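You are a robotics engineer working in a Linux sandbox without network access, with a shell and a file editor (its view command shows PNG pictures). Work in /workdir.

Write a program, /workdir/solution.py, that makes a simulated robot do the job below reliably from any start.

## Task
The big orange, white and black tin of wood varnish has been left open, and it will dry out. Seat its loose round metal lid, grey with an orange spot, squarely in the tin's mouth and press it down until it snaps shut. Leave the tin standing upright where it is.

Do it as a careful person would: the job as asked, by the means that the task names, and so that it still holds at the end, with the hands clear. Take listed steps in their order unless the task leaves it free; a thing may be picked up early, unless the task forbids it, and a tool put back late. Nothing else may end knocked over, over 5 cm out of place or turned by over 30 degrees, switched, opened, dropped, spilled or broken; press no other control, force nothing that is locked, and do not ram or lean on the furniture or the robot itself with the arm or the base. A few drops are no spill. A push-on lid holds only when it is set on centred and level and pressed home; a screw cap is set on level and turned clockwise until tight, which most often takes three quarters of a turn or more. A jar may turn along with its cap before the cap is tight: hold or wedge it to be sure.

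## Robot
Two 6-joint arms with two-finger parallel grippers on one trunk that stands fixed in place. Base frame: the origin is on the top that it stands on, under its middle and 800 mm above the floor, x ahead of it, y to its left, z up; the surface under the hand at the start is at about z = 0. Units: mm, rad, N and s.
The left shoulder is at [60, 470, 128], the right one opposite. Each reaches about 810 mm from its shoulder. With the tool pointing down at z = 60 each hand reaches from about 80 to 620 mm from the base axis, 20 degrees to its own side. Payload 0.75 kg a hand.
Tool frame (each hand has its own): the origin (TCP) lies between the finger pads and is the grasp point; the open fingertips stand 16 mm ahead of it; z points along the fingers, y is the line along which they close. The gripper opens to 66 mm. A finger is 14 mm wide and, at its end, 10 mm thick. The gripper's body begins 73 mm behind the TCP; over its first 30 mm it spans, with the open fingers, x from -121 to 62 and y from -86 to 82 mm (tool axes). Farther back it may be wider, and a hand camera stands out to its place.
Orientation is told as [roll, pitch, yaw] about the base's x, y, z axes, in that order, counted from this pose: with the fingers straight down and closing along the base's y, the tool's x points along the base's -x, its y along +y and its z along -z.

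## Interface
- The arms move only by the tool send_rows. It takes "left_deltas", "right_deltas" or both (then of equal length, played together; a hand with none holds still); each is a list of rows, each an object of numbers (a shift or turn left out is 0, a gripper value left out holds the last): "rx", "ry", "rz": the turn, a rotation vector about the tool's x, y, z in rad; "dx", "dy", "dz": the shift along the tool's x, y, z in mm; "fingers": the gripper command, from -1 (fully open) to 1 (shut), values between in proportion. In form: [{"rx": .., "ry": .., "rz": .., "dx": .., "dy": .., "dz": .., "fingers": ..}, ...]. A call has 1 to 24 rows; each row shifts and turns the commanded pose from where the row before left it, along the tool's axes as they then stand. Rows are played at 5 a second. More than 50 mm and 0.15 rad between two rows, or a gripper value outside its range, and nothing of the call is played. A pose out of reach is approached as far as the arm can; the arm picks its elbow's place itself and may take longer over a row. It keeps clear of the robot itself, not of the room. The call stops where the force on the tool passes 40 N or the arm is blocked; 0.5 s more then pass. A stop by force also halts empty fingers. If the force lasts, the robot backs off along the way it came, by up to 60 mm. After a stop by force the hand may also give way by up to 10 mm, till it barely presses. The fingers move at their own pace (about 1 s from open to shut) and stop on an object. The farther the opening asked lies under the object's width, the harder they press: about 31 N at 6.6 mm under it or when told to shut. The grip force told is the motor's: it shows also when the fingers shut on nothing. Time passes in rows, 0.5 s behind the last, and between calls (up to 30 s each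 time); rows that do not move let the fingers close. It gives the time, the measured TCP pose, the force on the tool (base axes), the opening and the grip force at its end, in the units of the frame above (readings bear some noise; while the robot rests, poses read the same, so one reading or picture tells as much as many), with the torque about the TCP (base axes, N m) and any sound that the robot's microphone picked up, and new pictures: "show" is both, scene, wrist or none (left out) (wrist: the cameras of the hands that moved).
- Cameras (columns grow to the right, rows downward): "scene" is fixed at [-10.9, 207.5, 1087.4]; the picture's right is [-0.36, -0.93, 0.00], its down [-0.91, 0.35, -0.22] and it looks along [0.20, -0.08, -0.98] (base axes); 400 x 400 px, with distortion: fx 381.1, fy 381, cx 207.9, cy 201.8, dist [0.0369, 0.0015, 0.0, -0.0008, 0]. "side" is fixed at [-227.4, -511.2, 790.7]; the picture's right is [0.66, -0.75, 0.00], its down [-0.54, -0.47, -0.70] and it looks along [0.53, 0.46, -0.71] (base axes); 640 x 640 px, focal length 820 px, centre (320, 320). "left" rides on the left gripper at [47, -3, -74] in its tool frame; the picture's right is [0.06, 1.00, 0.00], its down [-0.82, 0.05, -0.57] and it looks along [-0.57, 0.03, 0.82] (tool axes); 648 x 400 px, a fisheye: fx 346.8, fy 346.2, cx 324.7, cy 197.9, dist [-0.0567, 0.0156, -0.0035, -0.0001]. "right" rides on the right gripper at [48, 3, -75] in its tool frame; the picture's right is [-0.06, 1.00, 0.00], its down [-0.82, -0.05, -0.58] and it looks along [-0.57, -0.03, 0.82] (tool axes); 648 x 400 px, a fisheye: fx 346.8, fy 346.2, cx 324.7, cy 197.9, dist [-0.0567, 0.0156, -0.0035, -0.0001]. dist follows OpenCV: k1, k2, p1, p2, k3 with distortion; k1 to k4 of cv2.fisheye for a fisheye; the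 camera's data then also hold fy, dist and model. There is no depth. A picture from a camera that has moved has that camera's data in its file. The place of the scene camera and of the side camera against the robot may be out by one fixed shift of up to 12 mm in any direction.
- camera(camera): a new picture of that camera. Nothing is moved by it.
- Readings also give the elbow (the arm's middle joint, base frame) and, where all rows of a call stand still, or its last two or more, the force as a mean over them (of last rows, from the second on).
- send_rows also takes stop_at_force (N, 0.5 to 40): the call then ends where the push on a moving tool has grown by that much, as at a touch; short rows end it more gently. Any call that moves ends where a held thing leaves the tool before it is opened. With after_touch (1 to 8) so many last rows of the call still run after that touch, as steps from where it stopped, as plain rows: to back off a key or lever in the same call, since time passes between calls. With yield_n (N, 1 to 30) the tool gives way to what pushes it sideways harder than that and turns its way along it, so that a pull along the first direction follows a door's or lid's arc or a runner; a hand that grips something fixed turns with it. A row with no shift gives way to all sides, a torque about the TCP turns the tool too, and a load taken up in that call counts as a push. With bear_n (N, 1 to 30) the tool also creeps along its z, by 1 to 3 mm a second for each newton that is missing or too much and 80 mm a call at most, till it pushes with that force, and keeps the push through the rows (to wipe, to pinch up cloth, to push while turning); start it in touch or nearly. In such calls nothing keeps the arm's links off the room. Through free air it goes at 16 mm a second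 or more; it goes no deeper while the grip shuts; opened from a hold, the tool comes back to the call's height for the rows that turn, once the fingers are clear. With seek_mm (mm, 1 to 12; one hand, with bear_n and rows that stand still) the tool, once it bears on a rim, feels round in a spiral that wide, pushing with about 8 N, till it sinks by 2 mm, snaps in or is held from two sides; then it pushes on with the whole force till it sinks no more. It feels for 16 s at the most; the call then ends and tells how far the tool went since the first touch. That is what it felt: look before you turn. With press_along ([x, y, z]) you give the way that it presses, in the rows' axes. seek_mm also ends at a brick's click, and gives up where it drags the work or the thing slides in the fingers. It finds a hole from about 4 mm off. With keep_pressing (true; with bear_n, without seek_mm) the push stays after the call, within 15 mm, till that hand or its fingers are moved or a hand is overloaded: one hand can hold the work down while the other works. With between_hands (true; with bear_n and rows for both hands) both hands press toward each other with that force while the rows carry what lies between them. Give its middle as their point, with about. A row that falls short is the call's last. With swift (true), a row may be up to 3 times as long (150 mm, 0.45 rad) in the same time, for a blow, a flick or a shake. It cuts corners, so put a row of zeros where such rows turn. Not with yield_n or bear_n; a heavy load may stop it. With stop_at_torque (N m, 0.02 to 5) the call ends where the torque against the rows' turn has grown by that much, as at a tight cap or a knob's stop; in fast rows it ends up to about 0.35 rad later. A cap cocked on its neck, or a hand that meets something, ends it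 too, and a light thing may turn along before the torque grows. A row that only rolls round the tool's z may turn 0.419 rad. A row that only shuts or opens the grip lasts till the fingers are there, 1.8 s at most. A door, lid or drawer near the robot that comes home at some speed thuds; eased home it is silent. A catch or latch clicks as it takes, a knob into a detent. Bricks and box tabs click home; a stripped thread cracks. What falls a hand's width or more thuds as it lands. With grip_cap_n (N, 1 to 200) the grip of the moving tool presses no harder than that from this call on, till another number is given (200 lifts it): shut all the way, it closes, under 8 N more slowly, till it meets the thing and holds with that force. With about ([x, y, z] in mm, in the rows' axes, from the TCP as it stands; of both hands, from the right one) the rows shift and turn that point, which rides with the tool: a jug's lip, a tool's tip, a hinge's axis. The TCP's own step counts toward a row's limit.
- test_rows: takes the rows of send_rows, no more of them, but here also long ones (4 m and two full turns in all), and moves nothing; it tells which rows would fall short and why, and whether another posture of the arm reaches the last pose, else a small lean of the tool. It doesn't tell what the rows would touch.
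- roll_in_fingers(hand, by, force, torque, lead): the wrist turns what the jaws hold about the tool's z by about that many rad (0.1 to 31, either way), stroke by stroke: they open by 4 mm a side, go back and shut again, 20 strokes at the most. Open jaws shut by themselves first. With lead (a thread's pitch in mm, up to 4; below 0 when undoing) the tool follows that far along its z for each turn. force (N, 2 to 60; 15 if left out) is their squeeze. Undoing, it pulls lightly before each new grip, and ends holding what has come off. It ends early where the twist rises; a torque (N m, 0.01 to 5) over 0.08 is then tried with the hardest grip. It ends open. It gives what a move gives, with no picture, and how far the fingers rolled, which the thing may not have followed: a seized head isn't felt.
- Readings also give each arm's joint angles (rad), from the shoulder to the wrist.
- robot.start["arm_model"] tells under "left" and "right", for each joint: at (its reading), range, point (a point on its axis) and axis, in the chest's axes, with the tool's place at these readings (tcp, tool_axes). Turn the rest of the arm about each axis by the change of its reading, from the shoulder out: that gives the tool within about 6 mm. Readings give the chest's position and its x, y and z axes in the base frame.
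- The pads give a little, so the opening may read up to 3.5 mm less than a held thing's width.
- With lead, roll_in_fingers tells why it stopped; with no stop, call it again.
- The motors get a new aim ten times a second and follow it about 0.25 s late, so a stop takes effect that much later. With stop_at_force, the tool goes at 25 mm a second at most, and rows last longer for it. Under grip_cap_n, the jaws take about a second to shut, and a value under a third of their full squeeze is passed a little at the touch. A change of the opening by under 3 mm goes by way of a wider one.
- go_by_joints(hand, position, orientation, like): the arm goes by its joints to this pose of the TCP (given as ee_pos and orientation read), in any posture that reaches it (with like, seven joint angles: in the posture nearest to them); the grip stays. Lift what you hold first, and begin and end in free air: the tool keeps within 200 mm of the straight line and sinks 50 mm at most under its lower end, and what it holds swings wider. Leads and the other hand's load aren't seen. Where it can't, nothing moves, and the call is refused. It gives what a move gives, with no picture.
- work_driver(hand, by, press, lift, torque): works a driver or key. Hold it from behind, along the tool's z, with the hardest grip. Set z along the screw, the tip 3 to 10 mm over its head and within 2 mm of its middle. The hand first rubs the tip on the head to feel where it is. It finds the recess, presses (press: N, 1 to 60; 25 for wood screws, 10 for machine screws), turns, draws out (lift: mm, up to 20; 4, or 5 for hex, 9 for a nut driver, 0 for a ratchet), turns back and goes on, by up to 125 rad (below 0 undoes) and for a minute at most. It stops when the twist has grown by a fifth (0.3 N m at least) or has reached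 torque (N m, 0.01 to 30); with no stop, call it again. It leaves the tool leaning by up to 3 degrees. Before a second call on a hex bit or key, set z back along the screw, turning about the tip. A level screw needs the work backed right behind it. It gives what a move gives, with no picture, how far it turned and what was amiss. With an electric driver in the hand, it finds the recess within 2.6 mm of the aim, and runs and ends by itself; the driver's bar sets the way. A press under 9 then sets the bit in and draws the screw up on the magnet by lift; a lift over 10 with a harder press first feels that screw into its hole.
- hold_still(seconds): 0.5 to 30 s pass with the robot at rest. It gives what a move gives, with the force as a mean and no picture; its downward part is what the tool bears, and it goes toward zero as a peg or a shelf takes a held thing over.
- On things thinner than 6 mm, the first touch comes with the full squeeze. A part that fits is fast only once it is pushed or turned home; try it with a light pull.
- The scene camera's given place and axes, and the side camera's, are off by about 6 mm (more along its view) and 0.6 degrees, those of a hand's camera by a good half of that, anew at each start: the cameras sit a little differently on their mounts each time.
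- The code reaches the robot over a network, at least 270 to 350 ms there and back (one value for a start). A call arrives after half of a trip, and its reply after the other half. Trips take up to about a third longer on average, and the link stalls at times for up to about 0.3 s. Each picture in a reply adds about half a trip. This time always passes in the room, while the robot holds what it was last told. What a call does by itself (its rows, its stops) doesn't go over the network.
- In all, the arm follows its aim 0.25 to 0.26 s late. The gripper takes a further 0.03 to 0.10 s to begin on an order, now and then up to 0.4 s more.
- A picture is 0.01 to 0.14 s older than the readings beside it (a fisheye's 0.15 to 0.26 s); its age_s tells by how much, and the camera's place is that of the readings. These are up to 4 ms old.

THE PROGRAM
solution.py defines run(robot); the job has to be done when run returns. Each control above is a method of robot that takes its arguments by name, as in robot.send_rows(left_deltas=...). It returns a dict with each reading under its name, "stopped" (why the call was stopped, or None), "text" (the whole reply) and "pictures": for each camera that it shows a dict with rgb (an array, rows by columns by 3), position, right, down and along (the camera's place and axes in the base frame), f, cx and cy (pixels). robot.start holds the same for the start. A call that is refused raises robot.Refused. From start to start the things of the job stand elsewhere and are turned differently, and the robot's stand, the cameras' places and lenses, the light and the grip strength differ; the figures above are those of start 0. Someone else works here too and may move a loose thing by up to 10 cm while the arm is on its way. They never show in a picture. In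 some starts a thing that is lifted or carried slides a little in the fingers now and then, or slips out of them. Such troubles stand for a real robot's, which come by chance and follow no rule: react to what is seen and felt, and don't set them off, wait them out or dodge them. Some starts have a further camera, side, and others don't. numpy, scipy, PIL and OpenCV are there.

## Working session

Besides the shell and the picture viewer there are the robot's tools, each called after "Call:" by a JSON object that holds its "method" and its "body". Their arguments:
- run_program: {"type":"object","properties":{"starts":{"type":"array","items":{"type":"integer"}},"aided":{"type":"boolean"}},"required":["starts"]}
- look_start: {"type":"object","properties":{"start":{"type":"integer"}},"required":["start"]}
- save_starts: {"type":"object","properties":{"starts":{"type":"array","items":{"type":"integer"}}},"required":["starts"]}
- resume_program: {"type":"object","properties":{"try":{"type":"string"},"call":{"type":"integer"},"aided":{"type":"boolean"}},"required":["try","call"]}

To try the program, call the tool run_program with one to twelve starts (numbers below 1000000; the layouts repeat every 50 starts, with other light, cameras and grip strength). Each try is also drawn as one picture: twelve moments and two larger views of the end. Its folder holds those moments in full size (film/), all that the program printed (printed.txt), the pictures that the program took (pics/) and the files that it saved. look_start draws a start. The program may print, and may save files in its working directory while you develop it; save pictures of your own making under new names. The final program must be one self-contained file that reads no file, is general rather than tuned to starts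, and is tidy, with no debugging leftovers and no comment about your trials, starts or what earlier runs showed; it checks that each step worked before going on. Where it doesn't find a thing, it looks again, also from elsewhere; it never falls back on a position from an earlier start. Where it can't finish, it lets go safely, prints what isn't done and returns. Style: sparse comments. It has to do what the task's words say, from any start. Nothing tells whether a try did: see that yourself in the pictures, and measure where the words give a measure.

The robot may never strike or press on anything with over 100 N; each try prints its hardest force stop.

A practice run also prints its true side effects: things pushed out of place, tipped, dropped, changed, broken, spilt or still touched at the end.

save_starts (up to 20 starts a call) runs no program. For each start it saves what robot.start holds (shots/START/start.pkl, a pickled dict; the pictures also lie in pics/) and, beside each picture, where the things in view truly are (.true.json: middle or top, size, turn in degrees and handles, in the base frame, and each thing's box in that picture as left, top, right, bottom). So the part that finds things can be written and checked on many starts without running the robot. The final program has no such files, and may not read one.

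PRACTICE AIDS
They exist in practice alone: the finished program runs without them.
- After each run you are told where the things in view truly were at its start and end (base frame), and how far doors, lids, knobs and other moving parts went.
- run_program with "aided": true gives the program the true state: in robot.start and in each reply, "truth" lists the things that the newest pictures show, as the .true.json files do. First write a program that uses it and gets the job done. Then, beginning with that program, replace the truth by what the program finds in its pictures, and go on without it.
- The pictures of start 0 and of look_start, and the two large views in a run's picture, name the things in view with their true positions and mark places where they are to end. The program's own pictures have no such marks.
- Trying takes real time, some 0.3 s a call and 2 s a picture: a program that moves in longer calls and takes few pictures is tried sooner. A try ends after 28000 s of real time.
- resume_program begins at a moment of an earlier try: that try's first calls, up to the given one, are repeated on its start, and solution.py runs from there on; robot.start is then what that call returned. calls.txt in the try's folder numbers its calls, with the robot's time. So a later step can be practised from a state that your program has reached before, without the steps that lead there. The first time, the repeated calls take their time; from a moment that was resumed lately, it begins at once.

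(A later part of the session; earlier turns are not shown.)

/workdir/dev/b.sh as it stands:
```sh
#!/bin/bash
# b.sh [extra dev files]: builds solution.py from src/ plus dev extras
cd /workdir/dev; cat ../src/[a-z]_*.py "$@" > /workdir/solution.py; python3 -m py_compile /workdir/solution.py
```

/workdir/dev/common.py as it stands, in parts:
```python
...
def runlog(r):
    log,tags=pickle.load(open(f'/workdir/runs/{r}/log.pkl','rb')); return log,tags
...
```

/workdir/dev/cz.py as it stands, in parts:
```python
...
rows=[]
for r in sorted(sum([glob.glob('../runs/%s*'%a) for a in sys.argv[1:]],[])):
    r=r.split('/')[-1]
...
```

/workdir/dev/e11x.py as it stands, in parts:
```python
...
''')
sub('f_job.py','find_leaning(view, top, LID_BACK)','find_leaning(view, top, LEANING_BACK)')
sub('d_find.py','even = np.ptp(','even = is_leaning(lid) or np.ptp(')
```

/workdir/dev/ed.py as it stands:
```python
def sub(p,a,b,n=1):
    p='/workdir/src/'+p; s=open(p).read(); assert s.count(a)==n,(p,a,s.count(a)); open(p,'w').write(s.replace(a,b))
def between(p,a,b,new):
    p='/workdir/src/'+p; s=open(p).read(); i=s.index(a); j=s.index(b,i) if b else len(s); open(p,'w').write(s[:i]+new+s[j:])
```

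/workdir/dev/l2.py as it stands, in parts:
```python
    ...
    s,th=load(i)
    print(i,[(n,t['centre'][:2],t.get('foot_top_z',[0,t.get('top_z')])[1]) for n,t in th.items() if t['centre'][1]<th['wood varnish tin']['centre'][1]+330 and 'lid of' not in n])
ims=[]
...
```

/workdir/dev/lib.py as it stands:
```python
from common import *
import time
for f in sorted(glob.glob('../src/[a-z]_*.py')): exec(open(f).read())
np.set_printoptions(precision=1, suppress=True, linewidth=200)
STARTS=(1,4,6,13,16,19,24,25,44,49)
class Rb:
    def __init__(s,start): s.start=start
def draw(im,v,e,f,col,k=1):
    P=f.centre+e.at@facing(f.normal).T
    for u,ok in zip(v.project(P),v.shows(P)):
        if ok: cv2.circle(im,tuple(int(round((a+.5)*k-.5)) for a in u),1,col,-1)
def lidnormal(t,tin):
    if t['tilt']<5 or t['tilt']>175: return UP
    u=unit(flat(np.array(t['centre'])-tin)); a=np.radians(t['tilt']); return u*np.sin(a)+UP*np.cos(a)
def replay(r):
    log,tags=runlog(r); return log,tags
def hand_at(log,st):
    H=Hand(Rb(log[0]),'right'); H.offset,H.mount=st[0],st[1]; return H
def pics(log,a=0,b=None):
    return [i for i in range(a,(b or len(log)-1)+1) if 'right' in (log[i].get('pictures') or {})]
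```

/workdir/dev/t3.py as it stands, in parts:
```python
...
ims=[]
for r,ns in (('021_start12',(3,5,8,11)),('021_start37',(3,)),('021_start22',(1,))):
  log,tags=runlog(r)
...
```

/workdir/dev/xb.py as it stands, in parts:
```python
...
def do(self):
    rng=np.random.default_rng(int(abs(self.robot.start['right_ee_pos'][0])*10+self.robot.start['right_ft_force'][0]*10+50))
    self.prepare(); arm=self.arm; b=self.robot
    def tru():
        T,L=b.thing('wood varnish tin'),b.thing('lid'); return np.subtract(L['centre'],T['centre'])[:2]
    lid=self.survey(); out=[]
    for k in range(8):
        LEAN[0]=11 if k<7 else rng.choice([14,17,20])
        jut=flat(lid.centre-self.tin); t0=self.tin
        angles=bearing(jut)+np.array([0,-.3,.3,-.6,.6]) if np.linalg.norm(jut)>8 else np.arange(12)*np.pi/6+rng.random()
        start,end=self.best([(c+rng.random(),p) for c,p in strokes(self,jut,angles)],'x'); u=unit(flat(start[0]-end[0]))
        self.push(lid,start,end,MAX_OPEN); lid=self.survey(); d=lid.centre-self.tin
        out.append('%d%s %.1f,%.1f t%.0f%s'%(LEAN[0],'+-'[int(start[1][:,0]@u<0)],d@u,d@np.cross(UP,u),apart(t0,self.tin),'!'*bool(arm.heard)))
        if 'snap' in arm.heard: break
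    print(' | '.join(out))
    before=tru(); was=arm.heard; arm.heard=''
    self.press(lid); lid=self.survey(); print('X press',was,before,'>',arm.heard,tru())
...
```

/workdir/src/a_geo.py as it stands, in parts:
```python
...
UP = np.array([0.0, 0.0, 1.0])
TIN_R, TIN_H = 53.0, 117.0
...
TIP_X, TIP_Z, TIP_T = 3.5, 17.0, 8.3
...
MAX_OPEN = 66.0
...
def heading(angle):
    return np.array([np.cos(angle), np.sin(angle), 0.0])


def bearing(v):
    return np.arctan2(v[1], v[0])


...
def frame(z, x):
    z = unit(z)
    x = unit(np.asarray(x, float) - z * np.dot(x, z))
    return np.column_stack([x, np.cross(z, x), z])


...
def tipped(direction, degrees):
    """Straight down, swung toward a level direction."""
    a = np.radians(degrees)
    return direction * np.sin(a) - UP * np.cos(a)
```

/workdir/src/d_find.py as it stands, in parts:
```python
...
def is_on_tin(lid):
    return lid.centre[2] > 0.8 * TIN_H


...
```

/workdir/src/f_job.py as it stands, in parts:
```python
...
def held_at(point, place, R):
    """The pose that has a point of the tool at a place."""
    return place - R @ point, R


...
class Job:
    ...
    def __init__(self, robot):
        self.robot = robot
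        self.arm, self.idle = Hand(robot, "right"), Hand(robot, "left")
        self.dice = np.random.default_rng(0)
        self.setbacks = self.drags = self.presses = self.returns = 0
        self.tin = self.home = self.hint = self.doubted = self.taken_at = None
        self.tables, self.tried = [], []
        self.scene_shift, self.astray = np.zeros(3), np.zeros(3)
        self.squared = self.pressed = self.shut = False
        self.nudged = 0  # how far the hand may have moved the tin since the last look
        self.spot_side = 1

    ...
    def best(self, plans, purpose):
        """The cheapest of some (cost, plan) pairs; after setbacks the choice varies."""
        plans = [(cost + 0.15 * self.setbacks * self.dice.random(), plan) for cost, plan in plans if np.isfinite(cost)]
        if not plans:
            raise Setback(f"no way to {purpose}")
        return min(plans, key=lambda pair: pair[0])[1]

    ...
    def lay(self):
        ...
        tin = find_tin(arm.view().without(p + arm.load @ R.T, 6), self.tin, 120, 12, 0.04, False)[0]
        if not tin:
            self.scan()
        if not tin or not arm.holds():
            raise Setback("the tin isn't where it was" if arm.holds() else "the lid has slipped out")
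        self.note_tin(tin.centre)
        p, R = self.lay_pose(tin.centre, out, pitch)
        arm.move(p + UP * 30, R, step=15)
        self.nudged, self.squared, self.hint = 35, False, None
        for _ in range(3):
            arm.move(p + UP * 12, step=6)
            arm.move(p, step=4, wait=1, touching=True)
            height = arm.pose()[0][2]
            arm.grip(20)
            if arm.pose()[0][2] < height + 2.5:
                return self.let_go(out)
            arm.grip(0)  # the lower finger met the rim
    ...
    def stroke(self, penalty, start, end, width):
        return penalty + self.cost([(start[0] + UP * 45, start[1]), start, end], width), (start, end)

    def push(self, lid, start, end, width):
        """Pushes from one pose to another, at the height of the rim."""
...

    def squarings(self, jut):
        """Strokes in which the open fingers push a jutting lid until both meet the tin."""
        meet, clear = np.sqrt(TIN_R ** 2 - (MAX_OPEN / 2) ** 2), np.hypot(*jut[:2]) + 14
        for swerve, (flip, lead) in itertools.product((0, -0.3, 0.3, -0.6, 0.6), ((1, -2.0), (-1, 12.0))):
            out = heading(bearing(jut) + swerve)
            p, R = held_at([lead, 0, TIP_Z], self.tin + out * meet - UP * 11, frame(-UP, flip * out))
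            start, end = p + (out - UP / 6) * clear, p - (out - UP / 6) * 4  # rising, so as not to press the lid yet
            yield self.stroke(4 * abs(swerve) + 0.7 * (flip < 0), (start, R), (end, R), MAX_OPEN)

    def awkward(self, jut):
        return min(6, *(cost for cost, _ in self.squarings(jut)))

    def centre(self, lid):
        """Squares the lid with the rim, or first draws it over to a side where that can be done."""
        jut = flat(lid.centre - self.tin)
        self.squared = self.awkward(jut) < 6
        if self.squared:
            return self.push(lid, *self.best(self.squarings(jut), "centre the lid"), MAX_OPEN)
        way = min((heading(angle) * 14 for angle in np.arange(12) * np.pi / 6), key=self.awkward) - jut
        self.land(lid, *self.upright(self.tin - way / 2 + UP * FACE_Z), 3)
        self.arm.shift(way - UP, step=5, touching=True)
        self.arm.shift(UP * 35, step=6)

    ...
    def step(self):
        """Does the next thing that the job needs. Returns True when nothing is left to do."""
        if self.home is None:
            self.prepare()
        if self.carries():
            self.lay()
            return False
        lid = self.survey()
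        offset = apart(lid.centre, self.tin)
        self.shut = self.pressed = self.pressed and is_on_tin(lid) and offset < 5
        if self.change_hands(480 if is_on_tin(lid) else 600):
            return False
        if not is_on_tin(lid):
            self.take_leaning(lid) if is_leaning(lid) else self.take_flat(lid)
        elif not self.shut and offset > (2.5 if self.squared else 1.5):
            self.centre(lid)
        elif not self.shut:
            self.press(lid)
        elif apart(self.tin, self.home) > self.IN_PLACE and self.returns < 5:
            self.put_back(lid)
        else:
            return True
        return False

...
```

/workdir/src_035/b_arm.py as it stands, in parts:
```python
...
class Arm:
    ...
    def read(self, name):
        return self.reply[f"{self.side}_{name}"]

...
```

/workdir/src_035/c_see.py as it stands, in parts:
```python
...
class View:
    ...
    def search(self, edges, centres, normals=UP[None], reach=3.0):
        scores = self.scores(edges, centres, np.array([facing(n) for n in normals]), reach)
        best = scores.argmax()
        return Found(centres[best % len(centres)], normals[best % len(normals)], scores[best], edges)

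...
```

Call:
{"method": "run_program", "body": {"starts": [406,408,422,444,449,456], "aided": true}}

```text
start 406: the program ran to its end; ended at 254 s after 95 calls; force stops 0; side effects: none; picture: runs/038_start406/film.png
truly, at the start (base frame, mm): wood varnish tin middle [158.0, -78.0, 59.0], turned 62.0 degrees; model table middle [310.0, 375.0, 51.0], turned 172.0 degrees; plywood offcut middle [410.0, 545.0, 5.0], turned -145.0 degrees; model stool middle [480.0, 340.0, 38.0], turned -168.0 degrees; paint mixing cup middle [260.0, 485.0, 23.0], turned 180.0 degrees; plywood offcut middle [385.0, 600.0, 5.0], turned 160.0 degrees; beeswax block middle [275.0, 590.0, 11.0], turned -85.0 degrees; battery charger middle [520.0, 600.0, 14.0], turned -90.0 degrees; blue art brush middle [430.0, 255.0, 5.0], turned -3.0 degrees; rinsing glass middle [265.0, 255.0, 46.0], turned 180.0 degrees; sanding block middle [425.0, 710.0, 15.0], turned -176.0 degrees; charging lead middle [603.0, 360.0, 2.0]; sponge middle [275.0, 705.0, 16.0]; red art brush middle [425.0, 215.0, 5.0], turned 3.0 degrees; battery charger cord middle [574.0, 692.0, 11.0]; battery charger plug middle [628.0, 715.0, 78.0], turned -90.0 degrees
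truly, at the end (base frame, mm): wood varnish tin middle [153.0, -68.0, 59.0], turned 54.0 degrees; lid middle [169.0, -65.0, 119.0], turned 169.0 degrees; model table middle [310.0, 375.0, 51.0], turned 172.0 degrees; paint mixing cup middle [260.0, 485.0, 23.0], turned 180.0 degrees; model stool middle [480.0, 340.0, 38.0], turned -168.0 degrees; beeswax block middle [275.0, 590.0, 11.0], turned -85.0 degrees; lid of the green paint middle [270.0, 145.0, 45.0], turned 180.0 degrees; plywood offcut middle [410.0, 545.0, 5.0], turned -145.0 degrees; rinsing glass middle [265.0, 255.0, 46.0], turned 180.0 degrees; plywood offcut middle [385.0, 600.0, 5.0], turned 160.0 degrees; pot of green paint middle [270.0, 145.0, 24.0], turned 180.0 degrees; lid of the blue paint middle [350.0, 145.0, 45.0], turned 180.0 degrees; pot of blue paint middle [350.0, 145.0, 24.0], turned 180.0 degrees; blue art brush middle [430.0, 255.0, 5.0], turned -3.0 degrees; sponge middle [275.0, 705.0, 16.0]; battery charger middle [520.0, 600.0, 14.0], turned -90.0 degrees
truly, parts that move: turntable plate turns from 0 (shut) to 90 (open) degrees: 0 at the start, 0 to 0 on the way, 0 at the end; teach arm fore link turns from 0 (shut) to 100 (open) degrees: 0 at the start, 0 to 0 on the way, 0 at the end; teach arm upper link turns from 0 (shut) to 60 (open) degrees: -0 at the start, -0 to -0 on the way, -0 at the end; teach arm hand turns from 0 (shut) to 110 (open) degrees: 0 at the start, 0 to 0 on the way, 0 at the end
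11+ 2.3,0.9 t4 | 11+ -1.9,0.9 t3 | 11+ -1.2,0.9 t4 | 11+ 0.9,-0.9 t3 | 11+ 1.4,-0.7 t4 | 11+ 1.9,0.3 t3 | 11+ 0.9,1.7 t4 | 20- 2.4,-1.4 t5
X press  [ 3. -2.] >  [16.  3.]
pres

start 408: the program ran to its end; ended at 239 s after 93 calls; force stops 0; side effects: none; picture: runs/038_start408/film.png
truly, at the start (base frame, mm): wood varnish tin middle [179.0, -58.0, 59.0], turned -129.0 degrees; lid middle [200.0, -105.0, 119.0], turned 180.0 degrees; lid of the green paint middle [270.0, 145.0, 45.0], turned 180.0 degrees; lid of the blue paint middle [350.0, 145.0, 45.0], turned 180.0 degrees; pot of green paint middle [270.0, 145.0, 24.0], turned 180.0 degrees; pot of blue paint middle [350.0, 145.0, 24.0], turned 180.0 degrees; lid of the red paint middle [430.0, 145.0, 45.0], turned 180.0 degrees; red elbow wire middle [557.0, -52.0, 147.0]; pot of red paint middle [430.0, 145.0, 24.0], turned 180.0 degrees; teach arm upper link middle [563.0, -42.0, 127.0], turned to -0.0 degrees (shut 0.0, open 60.0); teach arm fore link middle [554.0, -68.0, 90.0], turned to 0.0 degrees (shut 0.0, open 100.0); stirring stick middle [480.0, 95.0, 2.0], turned -4.0 degrees; rinsing glass middle [265.0, 255.0, 46.0], turned 180.0 degrees; teach arm hand middle [549.0, -51.0, 38.0], turned to 0.0 degrees (shut 0.0, open 110.0); teach arm swivel middle [587.0, -17.0, 85.0], turned to -0.0 degrees (shut 0.0, open -45.0); red art brush middle [425.0, 215.0, 5.0], turned 3.0 degrees
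truly, at the end (base frame, mm): wood varnish tin middle [181.0, -51.0, 59.0], turned -132.0 degrees; lid middle [181.0, -51.0, 119.0], turned 178.0 degrees; model table middle [310.0, 375.0, 51.0], turned 172.0 degrees; paint mixing cup middle [260.0, 485.0, 23.0], turned 180.0 degrees; lid of the green paint middle [270.0, 145.0, 45.0], turned 180.0 degrees; model stool middle [480.0, 340.0, 38.0], turned -168.0 degrees; pot of green paint middle [270.0, 145.0, 24.0], turned 180.0 degrees; rinsing glass middle [265.0, 255.0, 46.0], turned 180.0 degrees; plywood offcut middle [385.0, 600.0, 5.0], turned 160.0 degrees; lid of the blue paint middle [350.0, 145.0, 45.0], turned 180.0 degrees; pot of blue paint middle [350.0, 145.0, 24.0], turned 180.0 degrees; blue art brush middle [430.0, 255.0, 5.0], turned -3.0 degrees; lid of the red paint middle [430.0, 145.0, 45.0], turned 180.0 degrees; red art brush middle [425.0, 215.0, 5.0], turned 3.0 degrees; sanding block middle [425.0, 710.0, 15.0], turned -176.0 degrees; red elbow wire middle [557.0, -52.0, 147.0]
truly, parts that move: teach arm upper link turns from 0 (shut) to 60 (open) degrees: -0 at the start, -0 to -0 on the way, -0 at the end; teach arm fore link turns from 0 (shut) to 100 (open) degrees: 0 at the start, 0 to 0 on the way, 0 at the end; teach arm hand turns from 0 (shut) to 110 (open) degrees: 0 at the start, 0 to 0 on the way, 0 at the end; teach arm swivel turns from 0 (shut) to -45 (open) degrees: -0 at the start, -0 to -0 on the way, -0 at the end; turntable plate turns from 0 (shut) to 90 (open) degrees: 0 at the start, 0 to 0 on the way, 0 at the end
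11+ 2.9,1.2 t4 | 11+ 2.3,-0.8 t1 | 11+ 2.3,-0.6 t4 | 11+ -1.9,1.3 t3 | 11+ -0.6,1.8 t5 | 11+ 0.7,-1.6 t3 | 11+ 1.2,-1.6 t2 | 14+ 0.5,-2.1 t1
X press  [ 2. -2.] > snap [0. 0.]
pres

start 422: the program ran to its end; ended at 234 s after 88 calls; force stops 0; side effects: none; picture: runs/038_start422/film.png
truly, at the start (base frame, mm): wood varnish tin middle [178.0, -172.0, 59.0], turned -93.0 degrees; model table middle [310.0, 325.0, 51.0], turned 172.0 degrees; plywood offcut middle [410.0, 495.0, 5.0], turned -145.0 degrees; plywood offcut middle [385.0, 550.0, 5.0], turned 160.0 degrees; paint mixing cup middle [260.0, 435.0, 23.0], turned -180.0 degrees; beeswax block middle [275.0, 540.0, 11.0], turned -85.0 degrees; model stool middle [480.0, 290.0, 38.0], turned -168.0 degrees; battery charger middle [520.0, 550.0, 14.0], turned -90.0 degrees; sanding block middle [425.0, 660.0, 15.0], turned -176.0 degrees; sponge middle [275.0, 655.0, 16.0]; lid middle [200.0, -155.0, 119.0], turned 180.0 degrees; battery charger plug middle [628.0, 665.0, 78.0], turned -90.0 degrees; battery charger cord middle [574.0, 642.0, 11.0]; small wooden chair middle [627.0, -531.0, 165.0], turned 174.0 degrees; charging lead middle [602.0, 310.0, 2.0]; blue art brush middle [430.0, 205.0, 5.0], turned -3.0 degrees
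truly, at the end (base frame, mm): wood varnish tin middle [175.0, -168.0, 59.0], turned -91.0 degrees; lid middle [175.0, -168.0, 119.0], turned -177.0 degrees; model table middle [310.0, 325.0, 51.0], turned 172.0 degrees; paint mixing cup middle [260.0, 435.0, 23.0], turned -180.0 degrees; beeswax block middle [275.0, 540.0, 11.0], turned -85.0 degrees; plywood offcut middle [410.0, 495.0, 5.0], turned -145.0 degrees; plywood offcut middle [385.0, 550.0, 5.0], turned 160.0 degrees; model stool middle [480.0, 290.0, 38.0], turned -168.0 degrees; sponge middle [275.0, 655.0, 16.0]; lid of the green paint middle [270.0, 95.0, 45.0], turned 180.0 degrees; rinsing glass middle [265.0, 205.0, 46.0], turned 180.0 degrees; battery charger middle [520.0, 550.0, 14.0], turned -90.0 degrees; sanding block middle [425.0, 660.0, 15.0], turned -176.0 degrees; pot of green paint middle [270.0, 95.0, 24.0], turned 180.0 degrees; lid of the blue paint middle [350.0, 95.0, 45.0], turned 180.0 degrees; teach arm upper link middle [563.0, -92.0, 127.0], turned to -0.0 degrees (shut 0.0, open 60.0)
truly, parts that move: turntable plate turns from 0 (shut) to 90 (open) degrees: 0 at the start, 0 to 0 on the way, 0 at the end; teach arm fore link turns from 0 (shut) to 100 (open) degrees: 0 at the start, 0 to 0 on the way, 0 at the end; teach arm upper link turns from 0 (shut) to 60 (open) degrees: -0 at the start, -0 to -0 on the way, -0 at the end; teach arm hand turns from 0 (shut) to 110 (open) degrees: 0 at the start, 0 to 0 on the way, 0 at the end; teach arm swivel turns from 0 (shut) to -45 (open) degrees: -0 at the start, -0 to -0 on the way, -0 at the end
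11- 2.8,0.1 t9 | 11+ -2.1,1.5 t3 | 11+ -2.4,-0.2 t3 | 11+ -0.5,-1.5 t5 | 11+ -1.1,-0.2 t4 | 11+ 1.0,1.2 t5 | 11+ 0.4,1.0 t5 | 20+ -0.6,-0.5 t3
X press  [0. 0.] > snap [0. 0.]
pres

start 444: the program ran to its end; ended at 226 s after 92 calls; force stops 0; side effects: none; picture: runs/038_start444/film.png
truly, at the start (base frame, mm): wood varnish tin middle [198.0, -147.0, 59.0], turned -131.0 degrees; model table middle [310.0, 325.0, 51.0], turned 172.0 degrees; plywood offcut middle [410.0, 495.0, 5.0], turned -145.0 degrees; plywood offcut middle [385.0, 550.0, 5.0], turned 160.0 degrees; paint mixing cup middle [260.0, 435.0, 23.0], turned -180.0 degrees; beeswax block middle [275.0, 540.0, 11.0], turned -85.0 degrees; battery charger middle [520.0, 550.0, 14.0], turned -90.0 degrees; model stool middle [480.0, 290.0, 38.0], turned -168.0 degrees; sanding block middle [425.0, 660.0, 15.0], turned -176.0 degrees; sponge middle [275.0, 655.0, 16.0]; lid middle [200.0, -155.0, 119.0], turned -180.0 degrees; small wooden chair middle [627.0, -531.0, 165.0], turned 174.0 degrees; battery charger cord middle [574.0, 642.0, 11.0]; charging lead middle [602.0, 310.0, 2.0]; blue art brush middle [430.0, 205.0, 5.0], turned -3.0 degrees; rinsing glass middle [265.0, 205.0, 46.0], turned 180.0 degrees
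truly, at the end (base frame, mm): wood varnish tin middle [206.0, -143.0, 59.0], turned -119.0 degrees; lid middle [206.0, -143.0, 119.0], turned -168.0 degrees; model table middle [310.0, 325.0, 51.0], turned 172.0 degrees; paint mixing cup middle [260.0, 435.0, 23.0], turned -180.0 degrees; beeswax block middle [275.0, 540.0, 11.0], turned -85.0 degrees; plywood offcut middle [410.0, 495.0, 5.0], turned -145.0 degrees; plywood offcut middle [385.0, 550.0, 5.0], turned 160.0 degrees; lid of the green paint middle [270.0, 95.0, 45.0], turned 180.0 degrees; model stool middle [480.0, 290.0, 38.0], turned -168.0 degrees; sponge middle [275.0, 655.0, 16.0]; pot of green paint middle [270.0, 95.0, 24.0], turned 180.0 degrees; lid of the blue paint middle [350.0, 95.0, 45.0], turned 180.0 degrees; rinsing glass middle [265.0, 205.0, 46.0], turned 180.0 degrees; battery charger middle [520.0, 550.0, 14.0], turned -90.0 degrees; sanding block middle [425.0, 660.0, 15.0], turned -176.0 degrees; pot of blue paint middle [350.0, 95.0, 24.0], turned 180.0 degrees
truly, parts that move: turntable plate turns from 0 (shut) to 90 (open) degrees: 0 at the start, 0 to 0 on the way, 0 at the end; teach arm fore link turns from 0 (shut) to 100 (open) degrees: 0 at the start, 0 to 0 on the way, 0 at the end; teach arm upper link turns from 0 (shut) to 60 (open) degrees: -0 at the start, -0 to -0 on the way, -0 at the end; teach arm hand turns from 0 (shut) to 110 (open) degrees: 0 at the start, 0 to 0 on the way, 0 at the end; teach arm swivel turns from 0 (shut) to -45 (open) degrees: -0 at the start, -0 to -0 on the way, -0 at the end
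11- 2.9,-1.0 t6 | 11+ 0.4,2.8 t5 | 11+ 0.2,2.8 t7 | 11- -0.3,-3.1 t4 | 11- -0.6,-3.2 t5 | 11+ -2.6,1.9 t2 | 11+ -2.9,2.3 t5 | 17- 1.1,-3.1 t4
X press  [ 1. -3.] > snap [0. 0.]
pres

start 449: the program ran to its end; ended at 238 s after 93 calls; force stops 0; side effects: none; picture: runs/038_start449/film.png
truly, at the start (base frame, mm): wood varnish tin middle [159.0, -73.0, 59.0], turned -170.0 degrees; lid middle [200.0, -55.0, 119.0], turned 180.0 degrees; small wooden chair middle [627.0, -431.0, 165.0], turned 174.0 degrees; lid of the green paint middle [270.0, 195.0, 45.0], turned 180.0 degrees; lid of the blue paint middle [350.0, 195.0, 45.0], turned 180.0 degrees; pot of green paint middle [270.0, 195.0, 24.0], turned 180.0 degrees; pot of blue paint middle [350.0, 195.0, 24.0], turned 180.0 degrees; red elbow wire middle [557.0, -2.0, 147.0]; lid of the red paint middle [430.0, 195.0, 45.0], turned 180.0 degrees; teach arm upper link middle [563.0, 8.0, 127.0], turned to -0.0 degrees (shut 0.0, open 60.0); turntable plate middle [623.0, -441.0, 72.0], turned to 0.0 degrees (shut 0.0, open 90.0); teach arm fore link middle [554.0, -18.0, 90.0], turned to 0.0 degrees (shut 0.0, open 100.0); pot of red paint middle [430.0, 195.0, 24.0], turned 180.0 degrees; stirring stick middle [480.0, 145.0, 2.0], turned -4.0 degrees; teach arm hand middle [549.0, -1.0, 38.0], turned to 0.0 degrees (shut 0.0, open 110.0); teach arm swivel middle [587.0, 33.0, 85.0], turned to -0.0 degrees (shut 0.0, open -45.0)
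truly, at the end (base frame, mm): wood varnish tin middle [154.0, -63.0, 59.0], turned -172.0 degrees; lid middle [174.0, -63.0, 119.0], turned 179.0 degrees; model table middle [310.0, 425.0, 51.0], turned 172.0 degrees; paint mixing cup middle [260.0, 535.0, 23.0], turned 180.0 degrees; model stool middle [480.0, 390.0, 38.0], turned -168.0 degrees; rinsing glass middle [265.0, 305.0, 46.0], turned 180.0 degrees; plywood offcut middle [410.0, 595.0, 5.0], turned -145.0 degrees; blue art brush middle [430.0, 305.0, 5.0], turned -3.0 degrees; lid of the green paint middle [270.0, 195.0, 45.0], turned 180.0 degrees; lid of the blue paint middle [350.0, 195.0, 45.0], turned 180.0 degrees; red art brush middle [425.0, 265.0, 5.0], turned 3.0 degrees; lid of the red paint middle [430.0, 195.0, 45.0], turned 180.0 degrees; pot of green paint middle [270.0, 195.0, 24.0], turned 180.0 degrees; pot of blue paint middle [350.0, 195.0, 24.0], turned 180.0 degrees; pot of red paint middle [430.0, 195.0, 24.0], turned 180.0 degrees; battery charger middle [520.0, 650.0, 14.0], turned -90.0 degrees
truly, parts that move: teach arm upper link turns from 0 (shut) to 60 (open) degrees: -0 at the start, -0 to -0 on the way, -0 at the end; turntable plate turns from 0 (shut) to 90 (open) degrees: 0 at the start, 0 to 0 on the way, 0 at the end; teach arm fore link turns from 0 (shut) to 100 (open) degrees: 0 at the start, 0 to 0 on the way, 0 at the end; teach arm hand turns from 0 (shut) to 110 (open) degrees: 0 at the start, 0 to 0 on the way, 0 at the end; teach arm swivel turns from 0 (shut) to -45 (open) degrees: -0 at the start, -0 to -0 on the way, -0 at the end
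11- 2.6,-0.3 t8 | 11+ -1.6,2.0 t3 | 11+ -2.8,1.3 t3 | 11- 2.5,0.0 t5 | 11+ -0.9,1.9 t3 | 11+ -0.5,1.5 t5 | 11+ 1.1,1.4 t4 | 14+ 2.3,-0.3 t3
X press  [ 2. -2.] >  [20.  0.]
pres

start 456: the program ran to its end; ended at 245 s after 93 calls; force stops 0; side effects: none; picture: runs/038_start456/film.png
truly, at the start (base frame, mm): wood varnish tin middle [158.0, -78.0, 59.0], turned 62.0 degrees; model table middle [310.0, 375.0, 51.0], turned 172.0 degrees; plywood offcut middle [410.0, 545.0, 5.0], turned -145.0 degrees; model stool middle [480.0, 340.0, 38.0], turned -168.0 degrees; paint mixing cup middle [260.0, 485.0, 23.0], turned 180.0 degrees; plywood offcut middle [385.0, 600.0, 5.0], turned 160.0 degrees; beeswax block middle [275.0, 590.0, 11.0], turned -85.0 degrees; battery charger middle [520.0, 600.0, 14.0], turned -90.0 degrees; blue art brush middle [430.0, 255.0, 5.0], turned -3.0 degrees; rinsing glass middle [265.0, 255.0, 46.0], turned 180.0 degrees; sanding block middle [425.0, 710.0, 15.0], turned -176.0 degrees; charging lead middle [603.0, 360.0, 2.0]; lid middle [200.0, -105.0, 119.0], turned 180.0 degrees; sponge middle [275.0, 705.0, 16.0]; red art brush middle [425.0, 215.0, 5.0], turned 3.0 degrees; battery charger cord middle [574.0, 692.0, 11.0]
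truly, at the end (base frame, mm): wood varnish tin middle [157.0, -66.0, 59.0], turned 54.0 degrees; lid middle [157.0, -66.0, 119.0], turned 165.0 degrees; model table middle [310.0, 375.0, 51.0], turned 172.0 degrees; paint mixing cup middle [260.0, 485.0, 23.0], turned 180.0 degrees; model stool middle [480.0, 340.0, 38.0], turned -168.0 degrees; beeswax block middle [275.0, 590.0, 11.0], turned -85.0 degrees; lid of the green paint middle [270.0, 145.0, 45.0], turned 180.0 degrees; plywood offcut middle [410.0, 545.0, 5.0], turned -145.0 degrees; rinsing glass middle [265.0, 255.0, 46.0], turned 180.0 degrees; plywood offcut middle [385.0, 600.0, 5.0], turned 160.0 degrees; pot of green paint middle [270.0, 145.0, 24.0], turned 180.0 degrees; lid of the blue paint middle [350.0, 145.0, 45.0], turned 180.0 degrees; pot of blue paint middle [350.0, 145.0, 24.0], turned 180.0 degrees; blue art brush middle [430.0, 255.0, 5.0], turned -3.0 degrees; sponge middle [275.0, 705.0, 16.0]; battery charger middle [520.0, 600.0, 14.0], turned -90.0 degrees
truly, parts that move: turntable plate turns from 0 (shut) to 90 (open) degrees: 0 at the start, 0 to 0 on the way, 0 at the end; teach arm fore link turns from 0 (shut) to 100 (open) degrees: 0 at the start, 0 to 0 on the way, 0 at the end; teach arm upper link turns from 0 (shut) to 60 (open) degrees: -0 at the start, -0 to -0 on the way, -0 at the end; teach arm hand turns from 0 (shut) to 110 (open) degrees: 0 at the start, 0 to 0 on the way, 0 at the end
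11+ 2.2,0.2 t4 | 11+ 0.6,-1.7 t6 | 11+ 0.7,1.9 t3 | 11+ -0.8,1.6 t5 | 11+ 1.0,-1.8 t6 | 11+ 1.1,-1.9 t5 | 11+ -1.6,1.5 t5 | 17+ 2.4,1.0 t5
X press  [ 0. -3.] > snap [0. 0.]
pres
```

```bash
cd /workdir/dev
python3 - <<'EOF'
from lib import *
import collections
C=collections.defaultdict(collections.Counter)
for r in sorted(sum([glob.glob('../runs/%s*'%a) for a in ('027','029','030','031','033','037','038')],[])):
    r=r.split('/')[-1]
    try: log,tags=runlog(r)
    except Exception: continue
    js=[i for i,x in enumerate(log) if x.get('heard')]; j=js[0] if js else 10**6
    P=any(t[0]=='press' and t[1]<=j<=t[2] for t in tags)
    for i,rep in enumerate(log):
        L={x['name']:x for x in rep.get('truth') or []}.get('lid')
        if not L or abs(L['centre'][2]-119)>1.5 or L['tilt']>0: continue
        S=[rep.get(s+'_ft_force',[0,0,0])[2] for s in('left','right')]
        C[('loose' if i<j else 'P' if P else 'Q','pressed' if max(S)>17 else 'free')][(L['centre'][2],*L['foot_top_z'])]+=1
for k in sorted(C): print(k,dict(C[k]))
for r in('021_start12','021_start22'):
    log,tags=runlog(r); j=[i for i,x in enumerate(log) if x.get('heard')]; print(r,j,[(t[0],t[1],t[2]) for t in tags if t[2]>j[0]-12][:5])
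    for i in range(j[0]-4,j[0]+1):
        th={x['name']:x for x in log[i].get('truth') or []}
        print('  ',i,log[i]['time_s'],log[i]['right_ee_pos'],log[i]['right_opening'],log[i]['right_ft_force'],np.subtract(th['lid']['centre'],th['wood varnish tin']['centre']) if 'lid' in th and 'wood varnish tin' in th else '')
EOF
```

```text
('P', 'free') {(119.0, 118.0, 121.0): 353, (119.0, 117.0, 121.0): 6}
('P', 'pressed') {(119.0, 117.0, 121.0): 213, (119.0, 118.0, 121.0): 3}
('Q', 'free') {(119.0, 117.0, 121.0): 516, (119.0, 117.0, 120.0): 1, (119.0, 118.0, 121.0): 37}
('Q', 'pressed') {(119.0, 117.0, 121.0): 146, (119.0, 117.0, 120.0): 1}
('loose', 'free') {(119.0, 117.0, 121.0): 1793, (119.0, 117.0, 120.0): 2}
('loose', 'pressed') {(119.0, 117.0, 121.0): 55, (119.0, 116.0, 121.0): 6, (119.0, 117.0, 120.0): 9}
021_start12 [82] [('survey', 72, 72), ('look_close', 73, 73), ('press', 73, 81), ('survey', 83, 83), ('look_close', 84, 84)]
   78 201.5 [45.8, -121.7, 133.5] 0.0 [0.5, 1.6, 7.3] [ 2. -5. 60.]
   79 202.5 [45.8, -121.7, 133.3] 0.0 [0.8, 5.2, 15.5] [ 2. -5. 60.]
   80 204.8 [45.8, -121.3, 133.1] 0.0 [0.5, 0.3, 33.1] [ 2. -4. 60.]
   81 206.4 [46.2, -120.9, 133.8] 0.0 [0.5, -1.7, -1.5] [ 2. -4. 60.]
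   82 208.4 [45.6, -120.9, 178.2] 0.0 [1.4, 0.7, -9.6] [ 2. -4. 60.]
021_start22 [28] [('survey', 16, 17), ('look_close', 18, 18), ('press', 18, 27), ('survey', 29, 29), ('look_close', 30, 30)]
   24 72.3 [180.1, -171.2, 137.2] 0.0 [-0.4, -0.8, 12.7] [ 3.  1. 60.]
   25 73.3 [180.1, -171.0, 137.1] 0.0 [1.6, 0.4, 19.6] [ 3.  1. 60.]
   26 75.5 [180.3, -170.7, 136.9] 0.0 [-0.2, -2.0, 36.1] [ 3.  1. 60.]
   27 77.1 [181.1, -169.6, 137.6] 0.0 [0.0, -0.1, 0.4] [ 4.  2. 60.]
   28 79.3 [179.5, -169.0, 182.7] 0.0 [2.2, 3.2, -6.6] [ 3.  2. 60.]
```

```bash
cd /workdir/dev && cat > e1.py <<'EOF'
from ed import *
between('f_job.py','    def squarings(','    def awkward(','''    def squarings(self, jut):
        """Strokes in which the open fingers push a jutting lid until both meet the tin.

        They rise, and the fingertips lead, so that the lid isn't pressed down yet. Less lead brings it farther in.
        """
        meet, clear = np.sqrt(TIN_R ** 2 - (MAX_OPEN / 2) ** 2), np.hypot(*jut[:2]) + 14
        for swerve, flip in itertools.product((0, -0.3, 0.3, -0.6, 0.6), (1, -1)):
            out = heading(bearing(jut) + swerve)
            R = frame(tipped(-out, max(9 - 2 * self.strokes, 3)), flip * out)
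            p, R = held_at([1 - 5 * flip, 0, TIP_Z], self.tin + out * meet - UP * 9, R)
            start, end = p + (out - UP / 6) * clear, p - (out - UP / 6) * 4
            yield self.stroke(4 * abs(swerve) + 0.3 * (flip < 0), (start, R), (end, R), MAX_OPEN)

''')
sub('f_job.py','''        self.squared = self.awkward(jut) < 6
        if self.squared:
            return self.push(lid, *self.best(self.squarings(jut), "centre the lid"), MAX_OPEN)
''','''        if self.awkward(jut) < 6:
            self.push(lid, *self.best(self.squarings(jut), "centre the lid"), MAX_OPEN)
            self.strokes += 1
            return
''')
sub('f_job.py','self.squared = self.pressed = self.shut = False','self.pressed = self.shut = False')
sub('f_job.py','self.setbacks = self.drags = self.presses = self.returns = 0','self.setbacks = self.drags = self.strokes = self.presses = self.returns = 0')
sub('f_job.py','self.nudged, self.squared, self.hint = 35, False, None','self.nudged, self.hint = 35, None')
sub('f_job.py','offset > (2.5 if self.squared else 1.5)','offset > 2.4')
sub('f_job.py','is_on_tin(lid) and offset < 5','is_on_tin(lid) and offset < 6')
EOF
python3 e1.py && grep -n squared ../src/*.py; ./b.sh spy.py
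cat > sq.py <<'EOF'
import glob,re,sys,numpy as np
for f in sorted(sum([glob.glob('../runs/%s*/stages.txt'%a) for a in sys.argv[1:]],[])):
    seq=[];pend=False;home=''
    for l in open(f).read().splitlines():
        w=l.split()
        if not w: continue
        if w[0]=='HEARD': pend=True
        elif w[0]=='STOP': seq.append('STOP')
        elif w[0] in('centre','press','put_back','lay','drag','raise_flat','take_leaning'):
            seq.append(w[0][:2]+('!' if pend else '')); pend=False
        elif w[0]=='survey':
            m=re.search(r'F \[\s*(\S+)\s+(\S+)\s+120',l)
            if m: seq.append('%.1f'%np.hypot(float(m[1]),float(m[2])))
    print(f.split('/')[2][9:],' '.join(seq))
EOF
```

```text
../src/a_geo.py:4:it has been swung up against the tin. It is laid on the rim, squared with the open fingers and pressed home.
```

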